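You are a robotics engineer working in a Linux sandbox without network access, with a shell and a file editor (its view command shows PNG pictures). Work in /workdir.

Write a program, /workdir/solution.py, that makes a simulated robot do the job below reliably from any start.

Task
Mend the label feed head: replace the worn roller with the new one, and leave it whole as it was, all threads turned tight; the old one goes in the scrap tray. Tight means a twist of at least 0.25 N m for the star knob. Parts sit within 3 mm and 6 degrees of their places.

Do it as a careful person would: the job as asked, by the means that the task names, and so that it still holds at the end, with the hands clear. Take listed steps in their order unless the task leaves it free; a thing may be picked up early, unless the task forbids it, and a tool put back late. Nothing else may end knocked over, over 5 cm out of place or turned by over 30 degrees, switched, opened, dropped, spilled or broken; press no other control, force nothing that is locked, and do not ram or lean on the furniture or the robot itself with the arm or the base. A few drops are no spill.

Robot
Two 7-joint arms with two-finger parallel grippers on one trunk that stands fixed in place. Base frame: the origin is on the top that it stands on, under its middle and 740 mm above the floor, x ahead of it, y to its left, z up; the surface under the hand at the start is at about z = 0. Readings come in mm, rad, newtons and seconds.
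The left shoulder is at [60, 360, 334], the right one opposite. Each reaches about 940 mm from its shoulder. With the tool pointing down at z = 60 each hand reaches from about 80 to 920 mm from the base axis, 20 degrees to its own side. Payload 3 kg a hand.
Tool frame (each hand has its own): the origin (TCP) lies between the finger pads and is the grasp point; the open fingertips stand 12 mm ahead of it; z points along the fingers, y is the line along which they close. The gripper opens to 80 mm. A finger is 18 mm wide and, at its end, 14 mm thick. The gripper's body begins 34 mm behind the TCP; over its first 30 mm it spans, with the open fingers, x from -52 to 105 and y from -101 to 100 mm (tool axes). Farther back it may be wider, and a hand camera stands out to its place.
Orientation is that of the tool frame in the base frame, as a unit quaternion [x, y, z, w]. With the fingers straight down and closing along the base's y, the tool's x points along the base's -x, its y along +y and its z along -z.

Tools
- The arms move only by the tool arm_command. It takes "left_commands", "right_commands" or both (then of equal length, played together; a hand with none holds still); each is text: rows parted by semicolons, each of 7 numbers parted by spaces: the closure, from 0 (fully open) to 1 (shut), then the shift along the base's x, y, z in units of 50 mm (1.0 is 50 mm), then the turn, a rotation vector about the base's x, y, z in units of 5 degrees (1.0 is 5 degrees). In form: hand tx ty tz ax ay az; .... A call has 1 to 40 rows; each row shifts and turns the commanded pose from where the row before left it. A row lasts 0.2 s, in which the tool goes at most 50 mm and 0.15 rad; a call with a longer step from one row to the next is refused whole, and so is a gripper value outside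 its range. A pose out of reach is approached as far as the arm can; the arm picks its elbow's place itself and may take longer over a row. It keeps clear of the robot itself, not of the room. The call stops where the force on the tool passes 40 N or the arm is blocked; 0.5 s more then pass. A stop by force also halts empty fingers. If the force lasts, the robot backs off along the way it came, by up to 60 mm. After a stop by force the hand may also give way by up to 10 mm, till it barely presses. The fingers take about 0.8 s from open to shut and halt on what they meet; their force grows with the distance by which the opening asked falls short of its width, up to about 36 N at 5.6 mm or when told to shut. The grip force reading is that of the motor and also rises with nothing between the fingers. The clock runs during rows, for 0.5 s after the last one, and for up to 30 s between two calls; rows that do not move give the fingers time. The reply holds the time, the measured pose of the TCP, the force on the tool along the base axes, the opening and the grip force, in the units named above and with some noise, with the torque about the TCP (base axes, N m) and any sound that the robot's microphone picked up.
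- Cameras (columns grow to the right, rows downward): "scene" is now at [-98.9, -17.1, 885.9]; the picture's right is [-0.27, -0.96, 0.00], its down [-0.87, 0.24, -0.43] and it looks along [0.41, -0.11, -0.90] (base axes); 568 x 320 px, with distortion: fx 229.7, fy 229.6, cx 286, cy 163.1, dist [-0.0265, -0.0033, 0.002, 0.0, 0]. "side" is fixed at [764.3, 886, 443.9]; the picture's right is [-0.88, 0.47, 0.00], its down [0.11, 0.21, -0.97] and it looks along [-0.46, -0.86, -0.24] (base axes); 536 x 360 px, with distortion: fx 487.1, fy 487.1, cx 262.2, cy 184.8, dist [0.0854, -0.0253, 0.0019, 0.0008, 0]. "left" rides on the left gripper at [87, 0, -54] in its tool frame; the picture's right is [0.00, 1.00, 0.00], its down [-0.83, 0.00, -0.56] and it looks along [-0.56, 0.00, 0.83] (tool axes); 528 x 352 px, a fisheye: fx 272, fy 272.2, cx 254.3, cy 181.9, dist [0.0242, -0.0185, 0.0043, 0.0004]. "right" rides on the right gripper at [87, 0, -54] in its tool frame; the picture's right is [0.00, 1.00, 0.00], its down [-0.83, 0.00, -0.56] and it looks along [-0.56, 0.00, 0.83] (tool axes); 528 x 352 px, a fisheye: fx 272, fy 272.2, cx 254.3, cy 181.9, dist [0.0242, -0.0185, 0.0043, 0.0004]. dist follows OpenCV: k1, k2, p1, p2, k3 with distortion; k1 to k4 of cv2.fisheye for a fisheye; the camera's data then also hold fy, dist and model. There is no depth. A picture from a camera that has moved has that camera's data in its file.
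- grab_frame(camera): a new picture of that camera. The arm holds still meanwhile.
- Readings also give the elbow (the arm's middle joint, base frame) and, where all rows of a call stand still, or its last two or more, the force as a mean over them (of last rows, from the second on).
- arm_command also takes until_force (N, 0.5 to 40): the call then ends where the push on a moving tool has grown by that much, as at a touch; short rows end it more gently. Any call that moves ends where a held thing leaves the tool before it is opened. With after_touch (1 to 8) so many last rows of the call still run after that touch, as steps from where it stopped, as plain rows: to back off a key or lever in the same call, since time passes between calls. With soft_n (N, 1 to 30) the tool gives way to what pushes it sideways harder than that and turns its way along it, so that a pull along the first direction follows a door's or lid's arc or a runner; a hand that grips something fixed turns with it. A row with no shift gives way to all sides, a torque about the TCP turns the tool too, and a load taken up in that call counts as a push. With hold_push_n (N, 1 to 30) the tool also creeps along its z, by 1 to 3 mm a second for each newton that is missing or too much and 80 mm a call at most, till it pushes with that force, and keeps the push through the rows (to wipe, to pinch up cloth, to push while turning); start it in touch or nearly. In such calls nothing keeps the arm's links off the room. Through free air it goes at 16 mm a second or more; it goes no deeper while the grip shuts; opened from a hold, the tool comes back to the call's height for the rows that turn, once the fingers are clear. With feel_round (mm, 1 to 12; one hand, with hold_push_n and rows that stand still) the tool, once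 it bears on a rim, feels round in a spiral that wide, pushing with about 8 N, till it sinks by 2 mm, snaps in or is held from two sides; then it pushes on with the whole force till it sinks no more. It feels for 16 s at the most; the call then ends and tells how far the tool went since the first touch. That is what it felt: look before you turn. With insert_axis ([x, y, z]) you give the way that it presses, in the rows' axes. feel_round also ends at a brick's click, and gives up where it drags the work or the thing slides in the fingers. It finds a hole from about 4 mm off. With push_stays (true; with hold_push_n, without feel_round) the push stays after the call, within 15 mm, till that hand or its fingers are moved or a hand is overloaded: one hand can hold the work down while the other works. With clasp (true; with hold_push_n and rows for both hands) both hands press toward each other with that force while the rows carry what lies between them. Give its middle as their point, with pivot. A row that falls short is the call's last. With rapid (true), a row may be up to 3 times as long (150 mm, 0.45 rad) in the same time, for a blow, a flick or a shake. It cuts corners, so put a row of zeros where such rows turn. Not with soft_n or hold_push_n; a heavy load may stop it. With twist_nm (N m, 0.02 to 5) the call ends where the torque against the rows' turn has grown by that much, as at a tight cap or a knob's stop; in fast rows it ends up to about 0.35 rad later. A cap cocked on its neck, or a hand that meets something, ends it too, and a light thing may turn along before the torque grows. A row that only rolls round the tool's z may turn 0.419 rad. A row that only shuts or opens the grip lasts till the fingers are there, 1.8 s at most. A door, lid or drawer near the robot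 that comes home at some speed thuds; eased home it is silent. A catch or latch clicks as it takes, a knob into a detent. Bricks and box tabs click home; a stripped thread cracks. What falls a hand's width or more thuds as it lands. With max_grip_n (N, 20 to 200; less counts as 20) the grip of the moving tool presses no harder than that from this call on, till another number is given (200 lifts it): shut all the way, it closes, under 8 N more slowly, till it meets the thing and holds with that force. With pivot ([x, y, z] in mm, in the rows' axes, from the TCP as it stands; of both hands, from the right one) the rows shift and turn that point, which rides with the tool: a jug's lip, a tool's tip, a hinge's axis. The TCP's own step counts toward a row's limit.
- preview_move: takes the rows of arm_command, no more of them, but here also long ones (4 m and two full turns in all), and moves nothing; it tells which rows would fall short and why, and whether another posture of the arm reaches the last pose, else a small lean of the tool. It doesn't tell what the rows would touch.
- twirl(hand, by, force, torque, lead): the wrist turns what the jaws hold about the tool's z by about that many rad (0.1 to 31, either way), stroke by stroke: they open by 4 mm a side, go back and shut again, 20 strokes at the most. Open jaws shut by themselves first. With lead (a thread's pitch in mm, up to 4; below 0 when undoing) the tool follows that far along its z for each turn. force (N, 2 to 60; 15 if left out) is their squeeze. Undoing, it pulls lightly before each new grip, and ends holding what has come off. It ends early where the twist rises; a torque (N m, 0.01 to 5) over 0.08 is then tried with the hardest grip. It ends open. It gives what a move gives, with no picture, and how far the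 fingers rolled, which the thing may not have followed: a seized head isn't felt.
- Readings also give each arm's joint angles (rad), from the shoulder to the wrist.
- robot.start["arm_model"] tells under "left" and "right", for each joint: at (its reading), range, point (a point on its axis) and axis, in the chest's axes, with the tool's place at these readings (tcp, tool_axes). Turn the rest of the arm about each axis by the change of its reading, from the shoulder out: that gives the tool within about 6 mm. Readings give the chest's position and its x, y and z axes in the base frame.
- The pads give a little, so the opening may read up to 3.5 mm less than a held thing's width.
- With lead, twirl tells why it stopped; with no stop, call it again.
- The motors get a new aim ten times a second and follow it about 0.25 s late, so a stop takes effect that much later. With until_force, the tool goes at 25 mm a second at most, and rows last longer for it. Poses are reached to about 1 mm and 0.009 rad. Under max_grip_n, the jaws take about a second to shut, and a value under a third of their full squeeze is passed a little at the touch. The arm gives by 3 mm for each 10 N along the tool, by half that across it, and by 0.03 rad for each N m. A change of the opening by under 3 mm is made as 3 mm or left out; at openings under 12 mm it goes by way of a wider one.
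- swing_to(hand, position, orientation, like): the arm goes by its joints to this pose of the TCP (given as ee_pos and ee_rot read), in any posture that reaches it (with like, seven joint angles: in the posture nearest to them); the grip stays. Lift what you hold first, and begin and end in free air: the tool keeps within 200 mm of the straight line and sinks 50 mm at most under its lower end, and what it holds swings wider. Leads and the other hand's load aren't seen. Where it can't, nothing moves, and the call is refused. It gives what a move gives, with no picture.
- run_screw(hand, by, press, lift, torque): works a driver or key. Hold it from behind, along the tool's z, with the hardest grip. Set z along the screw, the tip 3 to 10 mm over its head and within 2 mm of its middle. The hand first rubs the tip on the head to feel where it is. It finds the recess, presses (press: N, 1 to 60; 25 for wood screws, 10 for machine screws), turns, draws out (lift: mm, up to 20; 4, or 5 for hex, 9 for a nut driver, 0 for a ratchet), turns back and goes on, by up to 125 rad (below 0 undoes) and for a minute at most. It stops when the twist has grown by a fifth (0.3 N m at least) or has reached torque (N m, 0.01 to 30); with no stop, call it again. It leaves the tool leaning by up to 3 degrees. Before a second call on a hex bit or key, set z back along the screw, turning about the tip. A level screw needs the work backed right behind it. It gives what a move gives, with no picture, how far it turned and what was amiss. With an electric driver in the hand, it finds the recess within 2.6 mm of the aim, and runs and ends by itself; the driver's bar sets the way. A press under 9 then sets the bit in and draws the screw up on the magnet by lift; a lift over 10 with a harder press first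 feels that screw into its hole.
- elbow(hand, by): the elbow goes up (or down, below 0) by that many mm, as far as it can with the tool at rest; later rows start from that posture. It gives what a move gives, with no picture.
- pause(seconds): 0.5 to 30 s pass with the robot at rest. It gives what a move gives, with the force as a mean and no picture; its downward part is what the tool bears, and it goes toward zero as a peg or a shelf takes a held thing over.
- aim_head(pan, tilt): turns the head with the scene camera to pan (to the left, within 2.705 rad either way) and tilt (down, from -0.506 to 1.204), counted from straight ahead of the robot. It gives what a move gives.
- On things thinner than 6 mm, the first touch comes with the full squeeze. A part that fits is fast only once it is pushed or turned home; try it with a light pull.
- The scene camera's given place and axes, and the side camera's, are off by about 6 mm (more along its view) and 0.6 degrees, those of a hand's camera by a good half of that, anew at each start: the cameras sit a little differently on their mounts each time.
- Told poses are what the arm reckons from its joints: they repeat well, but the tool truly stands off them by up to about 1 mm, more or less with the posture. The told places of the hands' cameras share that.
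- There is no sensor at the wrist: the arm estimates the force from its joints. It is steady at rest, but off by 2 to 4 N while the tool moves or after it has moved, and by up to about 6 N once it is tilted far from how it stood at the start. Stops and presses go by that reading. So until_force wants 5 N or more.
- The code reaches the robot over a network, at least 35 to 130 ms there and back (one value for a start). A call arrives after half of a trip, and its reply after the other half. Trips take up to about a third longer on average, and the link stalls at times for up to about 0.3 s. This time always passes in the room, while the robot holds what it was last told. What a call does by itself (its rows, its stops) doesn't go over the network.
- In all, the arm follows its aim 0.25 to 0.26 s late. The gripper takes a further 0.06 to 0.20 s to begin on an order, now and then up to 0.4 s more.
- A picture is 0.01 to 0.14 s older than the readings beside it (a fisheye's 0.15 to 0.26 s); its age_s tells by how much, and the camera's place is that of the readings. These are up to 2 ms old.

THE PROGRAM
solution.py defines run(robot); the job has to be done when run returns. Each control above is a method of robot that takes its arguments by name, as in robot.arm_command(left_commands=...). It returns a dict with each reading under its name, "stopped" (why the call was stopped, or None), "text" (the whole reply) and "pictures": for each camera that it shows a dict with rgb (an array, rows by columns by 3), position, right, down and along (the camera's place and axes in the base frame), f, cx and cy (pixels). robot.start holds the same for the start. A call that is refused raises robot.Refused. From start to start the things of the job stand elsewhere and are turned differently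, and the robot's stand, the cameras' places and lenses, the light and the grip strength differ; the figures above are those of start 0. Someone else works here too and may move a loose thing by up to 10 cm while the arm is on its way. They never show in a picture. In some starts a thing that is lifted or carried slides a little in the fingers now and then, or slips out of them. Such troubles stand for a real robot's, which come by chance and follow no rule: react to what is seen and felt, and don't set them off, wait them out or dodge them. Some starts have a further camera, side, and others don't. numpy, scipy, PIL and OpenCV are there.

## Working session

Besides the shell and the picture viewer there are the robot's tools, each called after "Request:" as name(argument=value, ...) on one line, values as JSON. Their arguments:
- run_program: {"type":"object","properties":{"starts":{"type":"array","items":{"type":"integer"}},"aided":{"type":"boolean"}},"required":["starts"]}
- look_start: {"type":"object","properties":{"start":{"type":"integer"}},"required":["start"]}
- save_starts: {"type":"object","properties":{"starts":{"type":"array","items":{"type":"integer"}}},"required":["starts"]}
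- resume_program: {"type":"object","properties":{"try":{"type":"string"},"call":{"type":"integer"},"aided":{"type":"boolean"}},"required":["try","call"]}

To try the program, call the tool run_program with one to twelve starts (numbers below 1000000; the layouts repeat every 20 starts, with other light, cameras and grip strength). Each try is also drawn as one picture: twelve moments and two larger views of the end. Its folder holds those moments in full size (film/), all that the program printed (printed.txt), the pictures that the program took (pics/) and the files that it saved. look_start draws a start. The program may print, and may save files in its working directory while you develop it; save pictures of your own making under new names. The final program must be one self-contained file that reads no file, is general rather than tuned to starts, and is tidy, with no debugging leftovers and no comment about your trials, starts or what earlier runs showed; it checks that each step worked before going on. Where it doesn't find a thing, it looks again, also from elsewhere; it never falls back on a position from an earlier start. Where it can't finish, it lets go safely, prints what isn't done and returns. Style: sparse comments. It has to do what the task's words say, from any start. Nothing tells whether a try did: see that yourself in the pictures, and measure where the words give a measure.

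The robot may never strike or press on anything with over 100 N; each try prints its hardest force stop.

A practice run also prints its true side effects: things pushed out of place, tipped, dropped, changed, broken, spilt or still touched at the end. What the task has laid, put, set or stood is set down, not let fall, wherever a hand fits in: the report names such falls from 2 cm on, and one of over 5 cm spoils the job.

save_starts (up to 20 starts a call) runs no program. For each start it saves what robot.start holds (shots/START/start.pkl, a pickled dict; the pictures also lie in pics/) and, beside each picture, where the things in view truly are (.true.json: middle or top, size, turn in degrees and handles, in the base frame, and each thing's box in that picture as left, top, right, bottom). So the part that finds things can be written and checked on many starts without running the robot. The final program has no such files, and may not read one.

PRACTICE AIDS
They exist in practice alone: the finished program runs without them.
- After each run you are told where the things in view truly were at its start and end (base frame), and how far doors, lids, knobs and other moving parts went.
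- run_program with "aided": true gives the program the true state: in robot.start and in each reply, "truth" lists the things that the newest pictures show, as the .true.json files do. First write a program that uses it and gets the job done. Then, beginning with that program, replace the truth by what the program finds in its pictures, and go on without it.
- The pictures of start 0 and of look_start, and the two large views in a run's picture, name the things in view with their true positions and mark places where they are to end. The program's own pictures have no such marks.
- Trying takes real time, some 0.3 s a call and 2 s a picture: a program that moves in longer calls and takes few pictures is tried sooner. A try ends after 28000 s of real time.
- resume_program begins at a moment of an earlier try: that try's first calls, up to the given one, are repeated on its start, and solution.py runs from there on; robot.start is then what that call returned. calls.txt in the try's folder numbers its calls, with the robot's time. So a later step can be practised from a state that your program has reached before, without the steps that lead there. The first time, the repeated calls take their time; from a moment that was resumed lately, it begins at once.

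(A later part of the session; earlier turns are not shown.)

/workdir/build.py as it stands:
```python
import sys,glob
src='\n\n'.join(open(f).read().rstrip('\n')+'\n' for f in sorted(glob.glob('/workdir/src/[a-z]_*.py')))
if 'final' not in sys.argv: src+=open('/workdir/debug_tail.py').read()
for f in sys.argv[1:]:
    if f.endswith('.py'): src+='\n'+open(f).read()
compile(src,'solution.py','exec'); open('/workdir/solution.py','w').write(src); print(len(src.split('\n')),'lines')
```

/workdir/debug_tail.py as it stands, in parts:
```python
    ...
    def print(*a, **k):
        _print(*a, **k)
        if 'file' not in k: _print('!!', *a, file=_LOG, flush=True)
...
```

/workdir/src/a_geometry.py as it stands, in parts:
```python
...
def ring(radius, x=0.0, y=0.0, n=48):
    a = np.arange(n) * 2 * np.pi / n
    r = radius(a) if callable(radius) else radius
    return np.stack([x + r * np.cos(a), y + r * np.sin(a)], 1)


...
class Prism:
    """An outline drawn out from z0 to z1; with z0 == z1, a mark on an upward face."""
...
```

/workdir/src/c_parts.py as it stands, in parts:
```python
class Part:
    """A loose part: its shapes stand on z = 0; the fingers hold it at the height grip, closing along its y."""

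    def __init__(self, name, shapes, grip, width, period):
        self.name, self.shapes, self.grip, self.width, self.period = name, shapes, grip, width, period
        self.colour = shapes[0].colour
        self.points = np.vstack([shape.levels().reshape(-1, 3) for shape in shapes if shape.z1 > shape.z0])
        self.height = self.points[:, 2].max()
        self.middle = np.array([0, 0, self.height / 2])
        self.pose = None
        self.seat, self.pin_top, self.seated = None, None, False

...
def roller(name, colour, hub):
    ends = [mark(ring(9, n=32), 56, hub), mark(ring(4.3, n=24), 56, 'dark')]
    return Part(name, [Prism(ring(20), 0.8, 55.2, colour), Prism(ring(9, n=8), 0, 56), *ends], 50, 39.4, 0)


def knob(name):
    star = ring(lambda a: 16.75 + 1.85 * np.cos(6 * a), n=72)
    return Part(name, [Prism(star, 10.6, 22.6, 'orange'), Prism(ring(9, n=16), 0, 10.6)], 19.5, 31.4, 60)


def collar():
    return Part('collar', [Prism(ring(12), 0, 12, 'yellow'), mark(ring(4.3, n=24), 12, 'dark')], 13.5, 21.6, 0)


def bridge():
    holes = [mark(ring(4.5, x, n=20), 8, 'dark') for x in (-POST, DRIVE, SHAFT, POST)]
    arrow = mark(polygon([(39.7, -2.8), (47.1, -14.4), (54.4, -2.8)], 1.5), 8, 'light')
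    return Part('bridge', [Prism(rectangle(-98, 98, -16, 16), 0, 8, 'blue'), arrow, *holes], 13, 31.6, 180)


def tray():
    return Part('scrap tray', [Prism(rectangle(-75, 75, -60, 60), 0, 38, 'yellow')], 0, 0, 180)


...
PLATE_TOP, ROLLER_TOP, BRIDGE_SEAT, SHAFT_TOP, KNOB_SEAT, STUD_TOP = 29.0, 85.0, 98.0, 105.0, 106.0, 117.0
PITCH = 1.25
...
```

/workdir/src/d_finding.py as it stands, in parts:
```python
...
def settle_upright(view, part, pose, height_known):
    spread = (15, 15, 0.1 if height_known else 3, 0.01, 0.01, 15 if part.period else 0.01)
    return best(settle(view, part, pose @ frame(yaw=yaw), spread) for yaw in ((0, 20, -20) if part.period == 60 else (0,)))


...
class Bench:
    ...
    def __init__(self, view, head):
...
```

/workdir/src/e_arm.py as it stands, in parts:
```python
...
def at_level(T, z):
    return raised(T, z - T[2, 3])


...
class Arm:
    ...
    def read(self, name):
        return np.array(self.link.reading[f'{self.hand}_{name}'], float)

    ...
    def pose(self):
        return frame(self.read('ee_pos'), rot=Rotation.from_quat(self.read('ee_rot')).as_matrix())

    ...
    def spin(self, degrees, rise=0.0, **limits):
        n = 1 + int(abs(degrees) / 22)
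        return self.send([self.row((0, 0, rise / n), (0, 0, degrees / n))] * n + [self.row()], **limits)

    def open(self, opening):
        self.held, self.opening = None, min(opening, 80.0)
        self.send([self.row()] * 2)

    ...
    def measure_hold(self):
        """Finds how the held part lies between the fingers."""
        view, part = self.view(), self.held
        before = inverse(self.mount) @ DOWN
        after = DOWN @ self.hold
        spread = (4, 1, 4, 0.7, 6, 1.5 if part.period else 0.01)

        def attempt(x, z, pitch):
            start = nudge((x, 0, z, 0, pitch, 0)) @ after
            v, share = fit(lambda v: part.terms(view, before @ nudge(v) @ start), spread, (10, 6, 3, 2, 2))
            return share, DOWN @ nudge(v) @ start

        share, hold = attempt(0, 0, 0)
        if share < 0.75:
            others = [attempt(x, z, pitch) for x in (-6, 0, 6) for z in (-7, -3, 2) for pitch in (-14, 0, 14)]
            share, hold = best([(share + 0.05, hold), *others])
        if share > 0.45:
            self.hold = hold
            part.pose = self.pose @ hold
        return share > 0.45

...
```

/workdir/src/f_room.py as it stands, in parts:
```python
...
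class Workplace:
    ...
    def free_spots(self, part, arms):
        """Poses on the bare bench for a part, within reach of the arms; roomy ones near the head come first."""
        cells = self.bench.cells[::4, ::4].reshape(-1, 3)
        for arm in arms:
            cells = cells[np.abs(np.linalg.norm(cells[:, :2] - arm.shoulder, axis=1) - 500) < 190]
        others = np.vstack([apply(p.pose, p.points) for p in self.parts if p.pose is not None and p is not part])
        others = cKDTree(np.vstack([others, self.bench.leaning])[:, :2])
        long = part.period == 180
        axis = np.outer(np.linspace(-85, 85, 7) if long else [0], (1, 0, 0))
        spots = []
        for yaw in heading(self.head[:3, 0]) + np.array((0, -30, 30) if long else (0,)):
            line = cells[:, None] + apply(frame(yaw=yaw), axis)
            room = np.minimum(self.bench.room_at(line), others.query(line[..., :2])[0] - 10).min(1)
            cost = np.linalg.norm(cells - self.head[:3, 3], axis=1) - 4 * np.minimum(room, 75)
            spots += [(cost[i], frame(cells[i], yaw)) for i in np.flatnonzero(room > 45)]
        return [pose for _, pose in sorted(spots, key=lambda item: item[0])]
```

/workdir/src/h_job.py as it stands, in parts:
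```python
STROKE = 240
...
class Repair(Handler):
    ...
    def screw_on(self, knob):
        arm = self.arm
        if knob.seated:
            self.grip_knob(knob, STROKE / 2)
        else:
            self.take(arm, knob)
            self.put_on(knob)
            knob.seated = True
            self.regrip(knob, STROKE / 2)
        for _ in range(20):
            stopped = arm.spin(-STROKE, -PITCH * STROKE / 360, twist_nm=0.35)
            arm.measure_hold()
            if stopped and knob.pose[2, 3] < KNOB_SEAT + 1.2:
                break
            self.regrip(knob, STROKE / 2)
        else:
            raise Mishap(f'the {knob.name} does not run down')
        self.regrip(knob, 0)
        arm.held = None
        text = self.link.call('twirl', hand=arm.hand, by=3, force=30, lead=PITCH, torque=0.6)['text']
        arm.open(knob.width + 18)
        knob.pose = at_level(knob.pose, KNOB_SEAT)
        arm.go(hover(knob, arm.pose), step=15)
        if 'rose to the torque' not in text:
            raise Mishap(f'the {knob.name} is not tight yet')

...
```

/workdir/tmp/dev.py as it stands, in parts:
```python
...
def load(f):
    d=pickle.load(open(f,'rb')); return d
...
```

View /workdir/tmp/a.png

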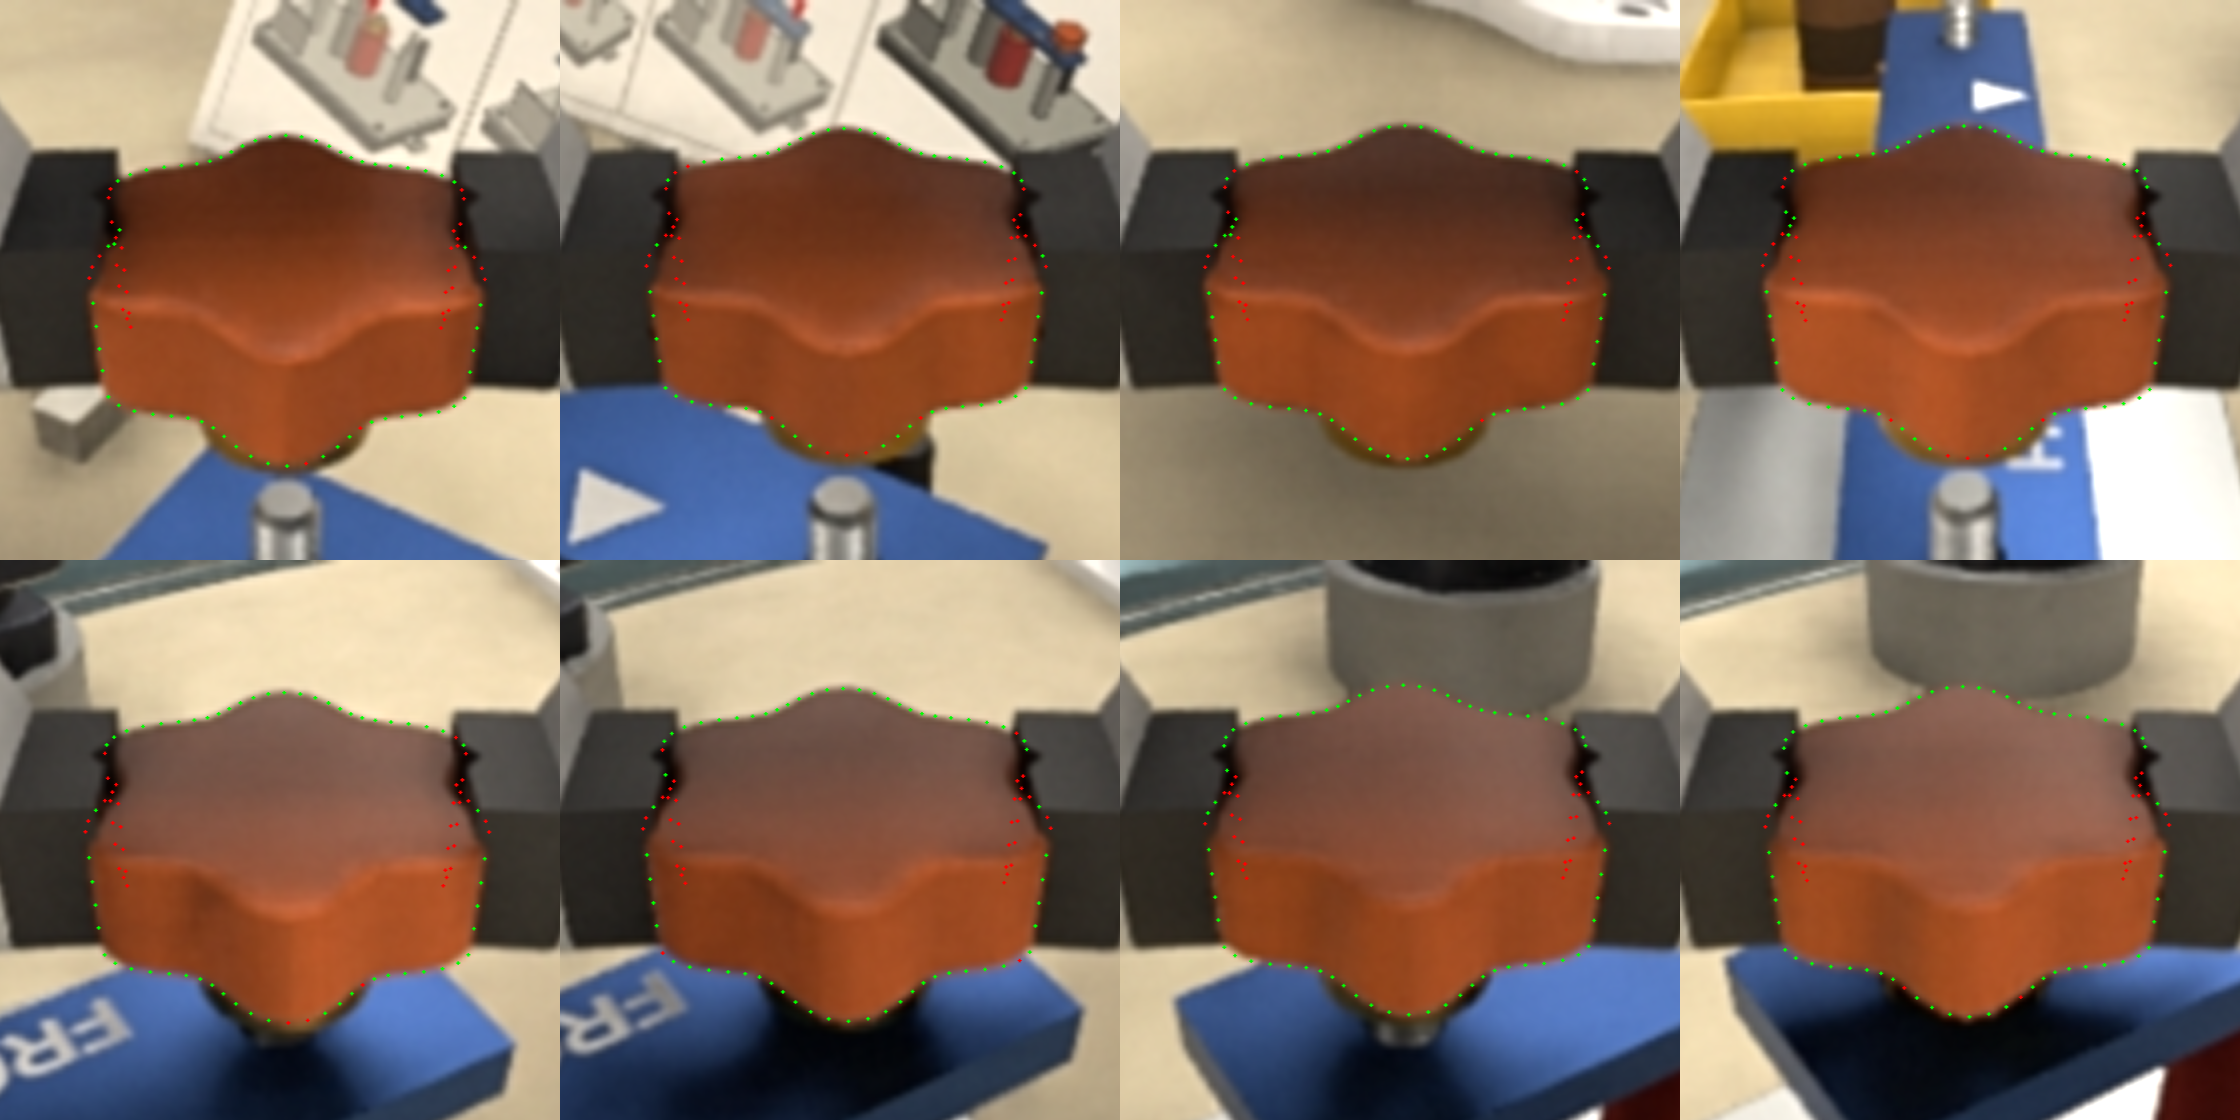

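```bash
cd /workdir && python - <<'E'
import pickle,glob
for f in sorted(glob.glob('runs/011_start0/v*.pkl'))[::2]:
    d=pickle.load(open(f,'rb')); r=d['read']
    print(f[-7:-4],r['time_s'],r['left_ee_pos'],r['left_joint angles'],r['left_elbow'])
d=pickle.load(open('shots/0/start.pkl','rb'))
for h in ('left','right'):
    m=d['arm_model'][h]; print(h,{k:v for k,v in m.items()})
E
tail -5 runs/011_start0/calls.txt | cut -c1-300
```

```text
001 9.1 [330.1, 640.4, 400.0] [0.159, -0.78, -0.756, 2.389, -0.511, 1.401, -0.335] [-108.0, 443.9, 601.1]
003 20.2 [259.8, -43.2, 195.7] [1.382, -0.072, -0.274, 2.55, -0.03, 0.658, -2.995] [93.0, 308.9, 654.9]
005 29.8 [259.9, -99.0, 194.3] [1.684, 0.08, -0.52, 2.375, 0.052, 0.703, 1.187] [90.1, 259.0, 643.0]
007 130.7 [255.0, -21.7, 151.5] [2.349, -0.037, -1.262, 2.632, -0.079, 0.525, 1.705] [106.1, 295.0, 650.9]
009 150.2 [101.2, -120.5, 50.7] [1.138, 0.407, 0.293, 2.426, -0.353, 0.344, -2.969] [121.0, 171.0, 593.0]
011 242.9 [256.0, -177.9, 150.7] [1.751, 0.386, -0.536, 2.124, 0.304, 0.71, 1.552] [67.9, 170.9, 600.1]
013 266.5 [479.4, 241.6, 50.3] [1.148, 0.452, -0.717, 2.531, 0.843, 0.374, -1.89] [189.0, 205.1, 591.1]
015 285.2 [380.2, 398.4, 42.4] [1.976, -0.319, -2.384, 2.815, -1.164, 0.234, -0.33] [173.2, 480.9, 615.0]
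017 310.2 [256.0, -116.1, 133.2] [1.738, 0.276, -0.539, 2.34, 0.26, 0.581, -0.929] [76.0, 201.1, 619.0]
019 344.3 [580.6, 279.7, 40.1] [0.873, 0.632, -0.648, 2.224, 0.813, 0.529, -1.463] [252.0, 207.9, 550.1]
021 367.5 [303.5, -363.5, 128.9] [1.257, 0.93, -0.016, 1.164, 0.014, 1.052, -0.792] [155.0, 72.9, 457.1]
023 375.5 [299.7, -369.5, 129.0] [1.178, 0.962, 0.122, 1.114, -0.117, 1.086, -0.798] [167.9, 74.0, 447.8]
025 389.5 [250.5, 90.7, 84.8] [0.915, -0.003, 0.038, 2.936, -0.012, 0.211, -0.78] [106.8, 292.9, 650.1]
027 401.7 [254.6, -115.6, 169.3] [1.089, 0.15, 0.094, 2.351, -0.045, 0.634, -0.696] [113.0, 242.9, 633.9]
029 428.3 [580.3, 279.1, 38.2] [0.464, 0.517, -0.267, 2.267, 0.358, 0.393, -1.157] [270.9, 279.0, 570.0]
031 453.3 [381.2, 398.6, 36.4] [0.248, 0.232, -0.178, 2.864, 0.749, 0.065, -1.716] [211.0, 337.0, 623.0]
033 465.2 [255.8, -100.4, 143.5] [1.096, 0.178, 0.072, 2.4, -0.035, 0.564, -0.374] [116.9, 236.1, 630.9]
035 489.5 [101.1, -121.1, 44.1] [1.127, 0.429, 0.298, 2.416, -0.377, 0.339, 0.192] [124.9, 166.1, 589.2]
037 511.3 [255.1, -21.7, 133.0] [0.621, 0.045, 0.469, 2.635, -0.051, 0.468, -2.534] [109.8, 278.9, 645.9]
039 532.2 [254.9, -21.8, 130.5] [0.497, 0.058, 0.588, 2.635, -0.079, 0.466, -2.532] [113.9, 277.7, 646.0]
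041 552.5 [255.3, -21.6, 129.3] [0.422, 0.066, 0.661, 2.634, -0.103, 0.463, -2.525] [118.0, 278.9, 645.0]
043 574.8 [254.5, -21.3, 130.7] [0.431, 0.056, 0.654, 2.642, -0.08, 0.452, -2.552] [115.0, 279.9, 646.2]
045 596.5 [254.6, -21.2, 127.5] [0.379, 0.07, 0.702, 2.642, -0.108, 0.443, -2.541] [118.9, 279.0, 645.1]
047 634.7 [480.4, 240.3, 51.0] [0.122, 0.312, 0.126, 2.578, -0.154, 0.262, -1.166] [233.0, 328.1, 610.1]
049 646.9 [255.3, -176.2, 151.0] [0.583, 0.408, 0.648, 2.129, -0.384, 0.717, -0.075] [188.0, 216.1, 598.1]
051 672.9 [255.9, -178.0, 131.1] [0.284, 0.628, 0.962, 2.096, -0.742, 0.798, -1.969] [255.9, 232.2, 562.1]
053 694.1 [255.1, -177.7, 131.3] [0.295, 0.625, 0.955, 2.091, -0.728, 0.812, -1.979] [254.2, 230.0, 562.0]
055 719.1 [255.5, -177.8, 127.7] [0.291, 0.63, 0.949, 2.101, -0.74, 0.78, -1.981] [256.0, 231.1, 561.0]
057 739.7 [255.0, -177.4, 126.9] [0.307, 0.623, 0.937, 2.098, -0.735, 0.787, -1.986] [254.0, 229.1, 562.0]
059 757.9 [255.5, -177.6, 125.8] [0.93, 0.396, 0.288, 2.138, -0.182, 0.63, 1.363] [157.9, 189.9, 594.9]
left {'at': [0.64926, 0.04032, 0.08762, 1.86855, -0.00419, 1.23342, 0.73827], 'range': [[-2.86234, 2.86234], [-1.72788, 1.72788], [-2.86234, 2.86234], [0.10472, 3.03687], [-2.86234, 2.86234], [-0.57596, 3.12414], [-3.64774, 2.07694]], 'point': [[60.0, 360.0, 0.0], [60.0, 360.0, 0.0], [70.1, 352.3, 315.8], [131.2, 296.9, 312.5], [419.6, 34.9, 263.1], [419.6, 34.9, 263.1], [484.7, -24.2, 156.0]], 'axis': [[0.0, 0.0, -1.0], [0.6046, 0.7965, 0.0], [-0.032, 0.0243, -0.9992], [0.672, 0.7406, -0.0035], [-0.6979, 0.6349, 0.3314], [0.673, 0.7396, 0.0004], [0.0, -0.0006, 1.0]], 'slides': [False, False, False, False, False, False, False], 'tcp': [484.7, -24.2, 56.0], 'tool_axes': [[-1.0, 0.0001, 0.0], [0.0001, 1.0, 0.0006], [0.0, 0.0006, -1.0]]}
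right {'at': [-0.09774, -0.6449, -0.02077, 2.55202, -0.01379, 1.2322, -0.10908], 'range': [[-2.86234, 2.86234], [-1.72788, 1.72788], [-2.86234, 2.86234], [0.10472, 3.03687], [-2.86234, 2.86234], [-0.57596, 3.12414], [-3.64774, 2.07694]], 'point': [[60.0, -360.0, 0.0], [60.0, -360.0, 0.0], [-129.1, -341.5, 252.6], [-63.6, -349.6, 302.1], [323.6, -393.4, 253.3], [323.6, -393.4, 253.3], [411.3, -403.1, 146.5]], 'axis': [[0.0, 0.0, 1.0], [0.0975, 0.9952, 0.0], [-0.5983, 0.0586, 0.7991], [0.114, 0.9934, 0.0125], [0.9383, -0.1035, -0.3301], [0.1094, 0.994, -0.0006], [0.0021, -0.0008, -1.0]], 'slides': [False, False, False, False, False, False, False], 'tcp': [411.5, -403.2, 46.5], 'tool_axes': [[-1.0, 0.0006, -0.0021], [0.0006, 1.0, -0.0008], [0.0021, -0.0008, -1.0]]}
446 778.2 s preview_move
447 781.2 s arm_command
448 781.3 s grab_frame
449 782.1 s preview_move
450 789.1 s arm_command
```

View /workdir/runs/011_start0/film.png

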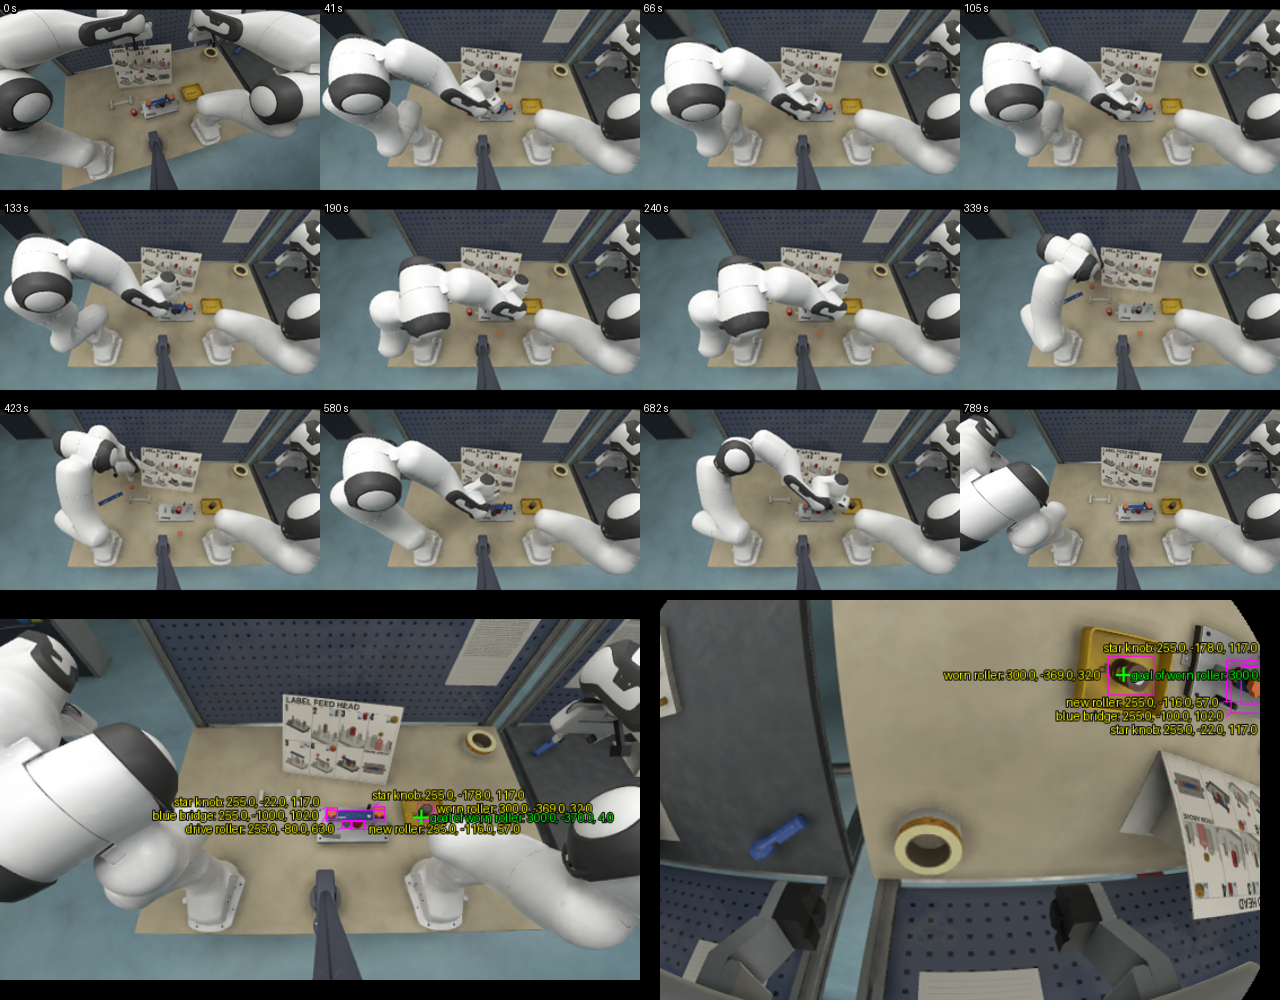

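```bash
cd /workdir && awk '/pull_off first/,/lay_aside left first/' runs/011_start0/log.txt | cut -c1-200 | head -70; awk '/put_on first/,/screw_on second/' runs/011_start0/log.txt | cut -c1-330 | grep -v measure_hold
```

```text
  > pull_off first star knob t=29.8
      t=33.4 arm_c l n=2  p=[259.9, -99.0, 194.2] w=49.0 F=[-0.1, 0.3, -0.1] Mz=0.09 
      t=41.0 arm_c l n=34  p=[257.9, -20.6, 157.3] w=49.0 F=[0.2, -0.7, 0.9] Mz=0.1 
    travel left  v005 -> [255.5 -21.6 156.6] yaw [-227.9    0.     0. ] twist -120
      t=42.7 arm_c l n=5  p=[255.0, -21.8, 146.7] w=49.0 F=[-0.9, 0.2, 0.8] Mz=0.1  q [0.91, 0.92, 0.9]
      t=44.7 arm_c l n=7 {'until_force': 10} p=[255.0, -21.8, 126.6] w=49.0 F=[-0.3, 1.0, 0.4] Mz=0.37 
      t=46.2 arm_c l n=3  p=[255.1, -21.6, 126.6] w=31.2 F=[0.0, 1.8, 0.8] Mz=0.38 
      t=49.2 arm_c l n=12  p=[255.0, -21.9, 127.7] w=31.2 F=[1.5, 0.9, -3.3] Mz=0.23 
      t=51.2 arm_c l n=2  p=[255.1, -21.9, 127.7] w=49.1 F=[-0.3, 1.7, 0.4] Mz=0.16 
      t=54.1 arm_c l n=12  p=[254.8, -21.8, 128.0] w=49.1 F=[1.1, 0.8, 0.0] Mz=-0.02 
      t=55.3 arm_c l n=3  p=[255.9, -21.7, 127.0] w=49.1 F=[0.7, 0.7, 0.1] Mz=0.12 
      t=56.9 arm_c l n=3  p=[255.7, -22.1, 126.0] w=31.4 F=[0.4, -1.7, 0.1] Mz=0.27 
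      t=59.9 arm_c l n=12  p=[254.7, -22.1, 127.2] w=31.4 F=[-5.1, 2.2, 0.6] Mz=0.08 
      t=61.7 arm_c l n=2  p=[254.6, -22.1, 127.1] w=49.4 F=[0.9, 1.5, 0.7] Mz=0.11 
      t=64.7 arm_c l n=12  p=[255.9, -21.5, 127.5] w=49.4 F=[1.0, 1.5, -0.2] Mz=0.14 
      t=66.2 arm_c l n=3  p=[255.5, -22.0, 127.6] w=31.4 F=[-2.4, 1.9, 0.2] Mz=0.08 
      t=69.2 arm_c l n=12  p=[254.8, -22.0, 128.5] w=31.4 F=[-2.7, 1.9, 0.9] Mz=-0.04 
      t=70.8 arm_c l n=2  p=[254.8, -21.9, 128.5] w=49.3 F=[0.3, 1.0, -0.5] Mz=-0.07 
      t=73.8 arm_c l n=12  p=[256.1, -21.5, 129.0] w=49.3 F=[0.3, 1.0, -0.2] Mz=0.11 
      t=75.3 arm_c l n=3  p=[255.7, -21.9, 129.0] w=31.4 F=[0.3, 1.3, 0.3] Mz=0.06 
      t=78.3 arm_c l n=12  p=[254.6, -22.1, 130.0] w=31.4 F=[-4.0, 3.8, 1.5] Mz=-0.02 
      t=80.0 arm_c l n=2  p=[254.6, -22.1, 130.0] w=49.4 F=[0.1, 1.3, 0.0] Mz=-0.02 
      t=83.1 arm_c l n=12  p=[255.6, -21.6, 129.8] w=49.4 F=[0.3, 0.8, -0.2] Mz=0.21 
      t=84.3 arm_c l n=3  p=[255.5, -21.6, 128.8] w=49.4 F=[0.3, 1.0, 0.5] Mz=0.08 
      t=85.8 arm_c l n=3  p=[255.4, -21.9, 128.9] w=31.4 F=[-0.2, -0.1, 0.4] Mz=0.12 
      t=88.8 arm_c l n=12  p=[255.0, -22.0, 129.9] w=31.4 F=[-3.0, -0.9, -1.8] Mz=0.03 
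      t=90.5 arm_c l n=2  p=[255.0, -22.0, 129.8] w=49.3 F=[-0.5, 0.5, 0.3] Mz=0.08 
      t=93.5 arm_c l n=12  p=[256.4, -21.8, 130.8] w=49.3 F=[-0.6, 0.6, 1.1] Mz=0.06 
      t=94.7 arm_c l n=3  p=[255.0, -21.7, 129.7] w=49.3 F=[-0.2, 0.9, 1.1] Mz=0.06 
      t=96.4 arm_c l n=3  p=[255.1, -21.6, 129.7] w=31.2 F=[0.0, 1.3, 1.2] Mz=0.05 
      t=99.4 arm_c l n=12  p=[255.4, -21.5, 130.5] w=31.2 F=[1.1, -1.8, -0.6] Mz=0.06 
      t=100.5 arm_c l n=2  p=[255.2, -21.9, 131.5] w=49.1 F=[-0.3, 1.1, -0.1] Mz=0.05 
      t=103.5 arm_c l n=12  p=[255.4, -21.9, 131.4] w=49.1 F=[-1.0, 1.5, 1.5] Mz=0.2 
      t=105.0 arm_c l n=3  p=[255.3, -22.1, 131.4] w=31.2 F=[-1.5, 1.2, 2.3] Mz=0.24 
      t=108.0 arm_c l n=12  p=[255.0, -21.9, 132.2] w=31.2 F=[-0.3, 1.0, -0.2] Mz=0.11 
      t=109.2 arm_c l n=2  p=[255.0, -21.9, 132.1] w=49.1 F=[-0.4, 0.9, -0.4] Mz=0.07 
      t=112.2 arm_c l n=12  p=[255.0, -21.6, 132.1] w=49.1 F=[0.2, 0.6, 1.0] Mz=0.06 
      t=113.7 arm_c l n=3  p=[254.9, -21.6, 132.0] w=31.4 F=[0.1, 0.4, 0.9] Mz=0.06 
      t=116.7 arm_c l n=12  p=[255.5, -21.6, 132.9] w=31.4 F=[0.2, 0.9, -0.4] Mz=0.03 
      t=118.2 arm_c l n=5  p=[255.5, -21.6, 132.9] w=31.4 F=[5.2, -8.4, -15.6] Mz=-0.02 
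      t=119.0 arm_c l n=1  p=[255.5, -21.6, 132.9] w=31.4 F=[0.6, 0.3, -0.4] Mz=0.03 
      t=120.1 arm_c l n=2  p=[255.5, -21.6, 132.8] w=49.3 F=[0.8, 0.6, -0.4] Mz=-0.01 
      t=123.1 arm_c l n=12  p=[255.3, -21.6, 133.3] w=49.3 F=[-0.2, 0.7, -0.7] Mz=0.09 
      t=124.6 arm_c l n=3  p=[255.3, -21.8, 133.4] w=31.2 F=[-1.1, -0.9, -0.4] Mz=0.04 
      t=127.6 arm_c l n=12  p=[255.1, -21.8, 134.4] w=31.2 F=[-0.2, 1.2, 0.0] Mz=0.13 
      t=129.2 arm_c l n=5  p=[255.0, -21.5, 137.2] w=31.2 F=[-0.3, 1.0, -0.4] Mz=0.0 
      t=130.7 arm_c l n=5 {'until_force': 18} p=[255.0, -21.7, 151.5] w=31.2 F=[0.1, 1.3, -0.1] Mz=-0.12 
  > lay_aside left first star knob  t=130.7
  > put_on first star knob t=489.5
      t=492.8 arm_c l n=12  p=[255.0, -22.2, 149.9] w=31.4 F=[-0.3, 0.8, -0.8] Mz=0.12 
    travel left  v035 -> [255.5 -22.1 150.1] yaw [-89.8  -0.   -0.1] twist 18
      t=494.9 arm_c l n=4  p=[256.1, -23.0, 139.1] w=31.4 F=[0.9, 0.9, 0.2] Mz=0.13 
      t=496.0 arm_c l n=3  p=[255.0, -23.1, 140.3] w=31.4 F=[1.0, 0.7, -0.2] Mz=0.16 
      t=497.2 arm_c l n=3  p=[256.0, -23.2, 139.0] w=31.4 F=[0.9, 0.6, 0.0] Mz=0.13 
      t=498.3 arm_c l n=3  p=[254.9, -22.3, 139.6] w=31.4 F=[0.7, 1.0, 0.1] Mz=0.13 
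      t=499.6 arm_c l n=6 {'until_force': 8} p=[255.3, -22.3, 132.8] w=31.4 F=[0.6, 1.6, 1.5] Mz=0.24 ["stopped in row 4 (left hand): the force on the tool changed by as much as was asked; the commanded pose now lies on the row's line, as far along as th"]
      t=500.7 pause l n=1 {'seconds': 0.5} p=[255.3, -22.3, 132.8] w=31.4 F=[1.0, 1.0, 0.6] Mz=0.22 
      t=502.1 arm_c l n=2  p=[255.3, -22.3, 132.8] w=49.4 F=[1.1, 1.0, 0.4] Mz=0.22 
      t=504.0 arm_c l n=7  p=[255.2, -22.1, 132.9] w=49.4 F=[0.6, 1.2, -0.3] Mz=0.14 
      t=505.2 arm_c l n=3  p=[255.2, -21.9, 134.3] w=49.4 F=[0.2, 0.9, -0.7] Mz=0.02 
      t=506.8 arm_c l n=3  p=[255.2, -21.8, 134.3] w=31.2 F=[0.0, 1.7, -0.4] Mz=0.02 
      t=511.3 arm_c l n=12 {'twist_nm': 0.35} p=[255.1, -21.7, 133.0] w=31.2 F=[-1.2, 0.7, 0.7] Mz=0.11 
      t=513.1 arm_c l n=2  p=[256.1, -21.7, 132.9] w=49.1 F=[-0.7, 0.3, 0.3] Mz=0.05 
      t=516.0 arm_c l n=12  p=[255.6, -21.9, 133.3] w=49.1 F=[0.3, 0.8, -0.8] Mz=0.05 
      t=517.6 arm_c l n=3  p=[255.4, -21.7, 133.2] w=31.4 F=[-0.4, 1.7, -0.9] Mz=0.02 
      t=521.4 arm_c l n=12 {'twist_nm': 0.35} p=[254.9, -21.6, 132.3] w=31.4 F=[-4.0, 2.6, 4.2] Mz=0.18 
      t=523.6 arm_c l n=2  p=[254.9, -21.5, 132.2] w=49.3 F=[-0.1, 1.3, 0.5] Mz=0.18 
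      t=526.5 arm_c l n=12  p=[255.6, -22.2, 131.6] w=49.3 F=[0.2, 1.2, -0.8] Mz=0.19 
      t=527.7 arm_c l n=3  p=[255.5, -21.3, 131.5] w=49.3 F=[0.0, 1.5, -1.2] Mz=0.19 
      t=529.3 arm_c l n=3  p=[255.6, -21.5, 131.5] w=31.4 F=[0.3, 0.6, -1.2] Mz=0.1 
      t=532.2 arm_c l n=12 {'twist_nm': 0.35} p=[254.9, -21.8, 130.5] w=31.4 F=[-2.7, 0.7, 0.7] Mz=0.12 
      t=534.2 arm_c l n=2  p=[255.9, -21.6, 130.4] w=49.3 F=[0.3, 1.2, 0.1] Mz=0.16 
      t=537.2 arm_c l n=12  p=[255.7, -20.9, 130.8] w=49.3 F=[-0.7, -0.4, 0.7] Mz=0.06 
      t=538.4 arm_c l n=3  p=[255.6, -21.9, 130.7] w=49.3 F=[-1.1, -0.2, 0.8] Mz=0.13 
      t=540.0 arm_c l n=3  p=[255.5, -21.6, 130.7] w=31.4 F=[-2.0, 1.4, 0.8] Mz=0.18 
      t=543.0 arm_c l n=12 {'twist_nm': 0.35} p=[255.0, -21.6, 129.8] w=31.4 F=[-0.3, 1.3, 0.1] Mz=0.08 
      t=545.0 arm_c l n=2  p=[255.0, -21.7, 129.8] w=49.3 F=[-0.5, 0.6, -0.2] Mz=0.05 
      t=548.0 arm_c l n=12  p=[255.3, -21.8, 130.0] w=49.3 F=[-0.5, 2.1, -0.3] Mz=0.17 
      t=549.5 arm_c l n=3  p=[255.3, -21.8, 130.0] w=31.2 F=[-0.6, 2.3, -0.3] Mz=0.14 
      t=552.5 arm_c l n=12 {'twist_nm': 0.35} p=[255.3, -21.6, 129.3] w=31.2 F=[-0.5, 2.0, 3.8] Mz=0.16 
      t=554.3 arm_c l n=2  p=[255.0, -21.8, 128.2] w=49.1 F=[-0.7, 0.4, 0.1] Mz=0.1 
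      t=557.3 arm_c l n=12  p=[255.4, -22.3, 129.0] w=49.1 F=[-0.1, 0.4, -0.6] Mz=0.16 
      t=558.5 arm_c l n=3  p=[255.6, -21.2, 128.8] w=49.1 F=[-0.3, 0.1, -0.6] Mz=0.16 
      t=560.0 arm_c l n=3  p=[255.7, -21.4, 128.8] w=31.4 F=[0.3, -1.4, -0.3] Mz=0.15 
      t=563.0 arm_c l n=12 {'twist_nm': 0.35} p=[254.7, -21.3, 128.2] w=31.4 F=[-3.8, 0.9, 1.4] Mz=0.08 
      t=565.0 arm_c l n=2  p=[255.5, -21.4, 128.0] w=49.4 F=[-0.9, 1.2, 0.2] Mz=0.14 
      t=568.0 arm_c l n=12  p=[255.5, -21.2, 128.0] w=49.4 F=[-0.7, 0.8, -0.7] Mz=0.0 
      t=569.2 arm_c l n=3  p=[255.4, -22.3, 130.4] w=49.4 F=[-0.5, 0.5, -0.8] Mz=-0.05 
      t=570.3 arm_c l n=3  p=[255.8, -21.2, 131.6] w=49.4 F=[-0.5, 0.2, -1.0] Mz=0.06 
      t=571.9 arm_c l n=3  p=[255.9, -21.4, 131.6] w=31.2 F=[-0.4, 0.0, -0.9] Mz=0.05 
      t=574.8 arm_c l n=12 {'twist_nm': 0.35} p=[254.5, -21.3, 130.7] w=31.2 F=[-2.7, -1.4, 3.2] Mz=0.01 
      t=577.3 arm_c l n=2  p=[254.5, -21.3, 130.6] w=49.1 F=[0.5, 0.7, 0.1] Mz=0.05 
      t=580.3 arm_c l n=12  p=[255.4, -21.1, 130.3] w=49.1 F=[0.0, 2.0, -1.3] Mz=0.16 
      t=581.8 arm_c l n=3  p=[255.6, -21.4, 130.3] w=31.4 F=[0.1, 2.1, -1.0] Mz=0.08 
      t=584.8 arm_c l n=12 {'twist_nm': 0.35} p=[254.6, -21.4, 129.3] w=31.4 F=[-3.6, 0.2, 1.5] Mz=0.08 
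      t=586.6 arm_c l n=2  p=[255.6, -21.3, 129.1] w=49.4 F=[-0.8, 0.0, 0.2] Mz=0.14 
      t=589.6 arm_c l n=12  p=[255.8, -20.5, 129.2] w=49.4 F=[-0.1, 0.8, -0.8] Mz=0.14 
      t=590.8 arm_c l n=3  p=[254.7, -22.3, 127.4] w=49.4 F=[-0.2, 0.7, -0.7] Mz=0.18 
      t=592.0 arm_c l n=3  p=[255.9, -21.1, 128.4] w=49.4 F=[-0.2, 0.4, -0.8] Mz=0.09 
      t=593.5 arm_c l n=3  p=[256.1, -21.3, 128.4] w=31.4 F=[-0.3, 0.5, -0.8] Mz=0.07 
      t=596.5 arm_c l n=12 {'twist_nm': 0.35} p=[254.6, -21.2, 127.5] w=31.4 F=[-4.0, 2.1, 1.4] Mz=0.27 
      t=598.3 arm_c l n=2  p=[255.8, -21.4, 127.4] w=49.4 F=[-0.4, 1.5, 0.8] Mz=0.17 
      t=601.2 arm_c l n=12  p=[256.1, -21.7, 127.6] w=49.4 F=[0.3, -0.3, 0.7] Mz=0.08 
      t=602.4 arm_c l n=3  p=[255.6, -21.7, 127.4] w=49.4 F=[-0.1, -0.5, 0.6] Mz=0.21 
      t=603.9 arm_c l n=3  p=[255.5, -21.8, 127.4] w=31.4 F=[0.4, -1.4, 0.6] Mz=0.19 
      t=605.0 arm_c l n=12 {'twist_nm': 0.35} p=[255.4, -21.9, 127.4] w=31.2 F=[-0.7, 2.0, 1.1] Mz=-0.3 ['stopped in row 3 (left hand): the torque grew by the amount asked; the commanded pose is now the measured one']
      t=606.1 pause l n=1 {'seconds': 0.5} p=[255.4, -21.9, 127.4] w=31.2 F=[1.5, -1.7, 0.3] Mz=-0.26 
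      t=607.8 arm_c l n=2  p=[255.4, -21.9, 127.3] w=49.1 F=[0.2, 0.3, 0.2] Mz=0.14 
      t=609.7 arm_c l n=7  p=[255.3, -22.5, 127.7] w=49.1 F=[-0.3, 0.6, 0.4] Mz=0.0 
      t=610.9 arm_c l n=3  p=[255.5, -20.7, 125.4] w=49.1 F=[-0.4, 0.0, 0.8] Mz=0.18 
      t=612.1 arm_c l n=3  p=[255.3, -21.7, 125.3] w=49.1 F=[-0.4, 0.5, 0.9] Mz=0.16 
      t=613.6 arm_c l n=3  p=[255.1, -21.6, 125.3] w=31.2 F=[-1.3, -0.4, 0.7] Mz=0.44 
      t=626.8 twirl l n=1 {'by': 3, 'force': 30, 'lead': 1.25, 'torque': 0.6} p=[255.1, -21.7, 125.0] w=48.4 F=[-0.6, 1.1, 0.2] Mz=0.13 ['fingers rolled: 0.017', 'strokes: 2', 'stopped: the twist at the wrist rose to the torque asked for']
      t=627.7 arm_c l n=2  p=[255.1, -21.7, 125.0] w=48.4 F=[-0.6, 1.1, 0.3] Mz=0.15 
      t=629.2 arm_c l n=5  p=[254.7, -21.3, 156.1] w=48.4 F=[-0.4, 1.1, -0.2] Mz=-0.05 
  > screw_on second star knob t=629.2
```

```bash
cd /workdir && python - <<'E'
def sub(p,a,b,n=1):
    s=open(p).read(); assert s.count(a)>=1,(p,a); open(p,'w').write(s.replace(a,b))
P='src/c_parts.py'
sub(P,"def __init__(self, name, shapes, grip, width, period):","def __init__(self, name, colour, shapes, grip, width, period):")
sub(P,"""        self.name, self.shapes, self.grip, self.width, self.period = name, shapes, grip, width, period
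        self.colour = shapes[0].colour
""","""        self.name, self.colour, self.shapes = name, colour, shapes
        self.grip, self.width, self.period = grip, width, period
""")
sub(P,"Part(name, [Prism(ring(20)","Part(name, colour, [Prism(ring(20)")
sub(P,"Part(name, [Prism(star, 10.6, 22.6, 'orange')","Part(name, 'orange', [Prism(star, 10.6, 22.6, 'warm')")
sub(P,"Part('collar', [","Part('collar', 'yellow', [")
sub(P,"Part('bridge', [","Part('bridge', 'blue', [")
sub(P,"Part('scrap tray', [","Part('scrap tray', 'yellow', [")
sub('src/d_finding.py',"((0, 20, -20) if part.period == 60 else (0,))","((0, 20, -20) if part.period else (0,))")
sub('src/e_arm.py',"if share < 0.75:","if share < 0.66:")
sub('src/f_room.py',"        for arm in arms:\n            cells = cells[","        cells = cells[cells[:, 0] > 110]\n        for arm in arms:\n            cells = cells[")
sub('src/h_job.py',"""            stopped = arm.spin(-STROKE, -PITCH * STROKE / 360, twist_nm=0.35)
            arm.measure_hold()
            if stopped and knob.pose[2, 3] < KNOB_SEAT + 1.2:
                break
""","""            height = knob.pose[2, 3] - PITCH * STROKE / 360
            stopped = arm.spin(-STROKE, -PITCH * STROKE / 360, twist_nm=0.35)
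            knob.pose = at_level(knob.pose, height)
            if stopped or height < KNOB_SEAT - 1:
                arm.measure_hold()
            if stopped and knob.pose[2, 3] < KNOB_SEAT + 1.2:
                break
""")
E
python build.py
```

```text
1200 lines
```

Request:
run_program(starts=[7,18,2,15], aided=true)

```text
start 7: the program ran to its end; ended at 353 s after 191 calls; force stops 0; side effects: none; picture: runs/012_start7/film.png
truly, at the start (base frame, mm): drive roller middle [305.0, 70.0, 63.0], turned -90.0 degrees; new roller middle [213.0, 274.0, 28.0], turned 16.0 degrees; blue bridge middle [305.0, 50.0, 102.0], turned -90.0 degrees; star knob middle [305.0, 128.0, 117.0], turned -90.0 degrees; star knob middle [305.0, -28.0, 117.0], turned -90.0 degrees; worn roller middle [305.0, 33.0, 57.0], turned -90.0 degrees; scrap tray top [350.0, -220.0, 4.0], turned -90.0 degrees; leaflet middle [552.0, -77.0, 133.0], turned -92.0 degrees; scrap tray middle [350.0, -220.0, 19.0], turned -90.0 degrees; parts rest middle [420.0, 320.0, 8.0], turned -90.0 degrees
truly, at the end (base frame, mm): drive roller middle [305.0, 70.0, 63.0], turned -90.0 degrees; new roller middle [213.0, 274.0, 28.0], turned 16.0 degrees; brass collar middle [320.0, 260.0, 6.0], turned -10.0 degrees; blue bridge middle [440.0, -460.0, 4.0], turned -120.0 degrees; star knob middle [140.0, 140.0, 12.0], turned 91.0 degrees; star knob middle [160.0, 1.0, 12.0], turned -150.0 degrees; worn roller middle [349.0, -225.0, 32.0], turned 171.0 degrees; scrap tray top [350.0, -220.0, 4.0], turned -90.0 degrees
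Trying again: the right arm finds no clear way.
Trying again: the right arm finds no clear way.
Trying again: the right arm finds no clear way.
Trying again: the right arm finds no clear way.
Trying again: the right arm finds no clear way.
Trying again: the right arm finds no clear way.
Stopped, as it went wrong too often. Not done: put on the new roller; put on the collar; put on the bridge; tighten the first star knob; tighten the second star knob; check the head.
robot time 352.7 real 513 pictures 22

start 18: the program ran to its end; ended at 342 s after 188 calls; force stops 0; side effects: none; picture: runs/012_start18/film.png
truly, at the start (base frame, mm): drive roller middle [255.0, 120.0, 63.0], turned -90.0 degrees; new roller middle [56.0, 233.0, 28.0], turned -44.0 degrees; blue bridge middle [255.0, 100.0, 102.0], turned -90.0 degrees; star knob middle [255.0, 178.0, 117.0], turned -90.0 degrees; star knob middle [255.0, 22.0, 117.0], turned -90.0 degrees; worn roller middle [255.0, 83.0, 57.0], turned -90.0 degrees; scrap tray top [300.0, -170.0, 4.0], turned -90.0 degrees; leaflet middle [593.0, 89.0, 133.0], turned -89.0 degrees; parts rest middle [370.0, 370.0, 8.0], turned -90.0 degrees
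truly, at the end (base frame, mm): drive roller middle [255.0, 120.0, 63.0], turned -90.0 degrees; new roller middle [56.0, 233.0, 28.0], turned -44.0 degrees; brass collar middle [120.0, 141.0, 6.0], turned 149.0 degrees; blue bridge middle [520.0, -300.0, 4.0], turned -120.0 degrees; star knob middle [400.0, 140.0, 12.0], turned 90.0 degrees; star knob middle [459.0, -181.0, 12.0], turned 90.0 degrees; worn roller middle [296.0, -155.0, 32.0], turned -113.0 degrees; scrap tray top [300.0, -170.0, 4.0], turned -90.0 degrees
Trying again: the right arm finds no clear way.
Trying again: the right arm finds no clear way.
Trying again: the right arm finds no clear way.
Trying again: the right arm finds no clear way.
Trying again: the right arm finds no clear way.
Trying again: the right arm finds no clear way.
Stopped, as it went wrong too often. Not done: put on the new roller; put on the collar; put on the bridge; tighten the first star knob; tighten the second star knob; check the head.
robot time 341.9 real 507 pictures 22

start 2: the program ran to its end; ended at 218 s after 83 calls; force stops 0; side effects: none; picture: runs/012_start2/film.png
truly, at the start (base frame, mm): drive roller middle [255.0, -180.0, 63.0], turned -90.0 degrees; new roller middle [83.0, -100.0, 28.0], turned 92.0 degrees; blue bridge middle [255.0, -200.0, 102.0], turned -90.0 degrees; star knob middle [255.0, -122.0, 117.0], turned -90.0 degrees; star knob middle [255.0, -278.0, 117.0], turned -90.0 degrees; worn roller middle [255.0, -217.0, 57.0], turned -90.0 degrees; scrap tray top [300.0, -470.0, 4.0], turned -90.0 degrees; leaflet middle [554.0, -216.0, 133.0], turned -82.0 degrees; parts rest middle [370.0, 70.0, 8.0], turned -90.0 degrees; scrap tray middle [300.0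, -470.0, 19.0], turned -90.0 degrees
truly, at the end (base frame, mm): drive roller middle [255.0, -180.0, 63.0], turned -90.0 degrees; new roller middle [83.0, -100.0, 28.0], turned 92.0 degrees; blue bridge middle [255.0, -200.0, 102.0], turned -90.0 degrees; star knob middle [239.0, 20.0, 12.0], turned 150.0 degrees; star knob middle [255.0, -278.0, 117.0], turned -90.0 degrees; worn roller middle [255.0, -217.0, 57.0], turned -90.0 degrees; scrap tray top [300.0, -470.0, 4.0], turned -90.0 degrees; scrap tray middle [300.0, -470.0, 19.0], turned -90.0 degrees
Trying again: the left arm finds no clear way.
Trying again: the left arm finds no clear way.
Trying again: the left arm finds no clear way.
Trying again: the left arm finds no clear way.
Trying again: the left arm finds no clear way.
Trying again: the left arm finds no clear way.
Stopped, as it went wrong too often. Not done: take off the second star knob; take off the bridge; take off the collar; put the worn roller in the scrap tray; put on the new roller; put on the collar; put on the bridge; tighten the first star knob; tighten the second star knob; check the head.
robot time 218.1 real 328 pictures 9

start 15: the program ran to its end; ended at 765 s after 407 calls; force stops 0; side effects: none; picture: runs/012_start15/film.png
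truly, at the start (base frame, mm): drive roller middle [305.0, -230.0, 63.0], turned -90.0 degrees; new roller middle [238.0, 76.0, 28.0], turned 16.0 degrees; brass collar middle [305.0, -267.0, 91.0], turned -90.0 degrees; blue bridge middle [305.0, -250.0, 102.0], turned -90.0 degrees; star knob middle [305.0, -172.0, 117.0], turned -90.0 degrees; star knob middle [305.0, -328.0, 117.0], turned -90.0 degrees; worn roller middle [305.0, -267.0, 57.0], turned -90.0 degrees; scrap tray top [350.0, -520.0, 4.0], turned -90.0 degrees; leaflet middle [670.0, -201.0, 133.0], turned -91.0 degrees; scrap tray middle [350.0, -520.0, 19.0], turned -90.0 degrees; parts rest middle [420.0, 20.0, 8.0], turned -90.0 degrees
truly, at the end (base frame, mm): drive roller middle [305.0, -230.0, 63.0], turned -90.0 degrees; new roller middle [305.0, -266.0, 57.0], turned 5.0 degrees; blue bridge middle [305.0, -250.0, 102.0], turned -90.0 degrees; star knob middle [305.0, -172.0, 117.0], turned 119.0 degrees; star knob middle [305.0, -328.0, 117.0], turned 50.0 degrees; worn roller middle [351.0, -501.0, 32.0], turned -159.0 degrees; scrap tray top [350.0, -520.0, 4.0], turned -90.0 degrees; scrap tray middle [350.0, -520.0, 19.0], turned -90.0 degrees
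The feed head is mended.
robot time 765.0 real 1048 pictures 47
```

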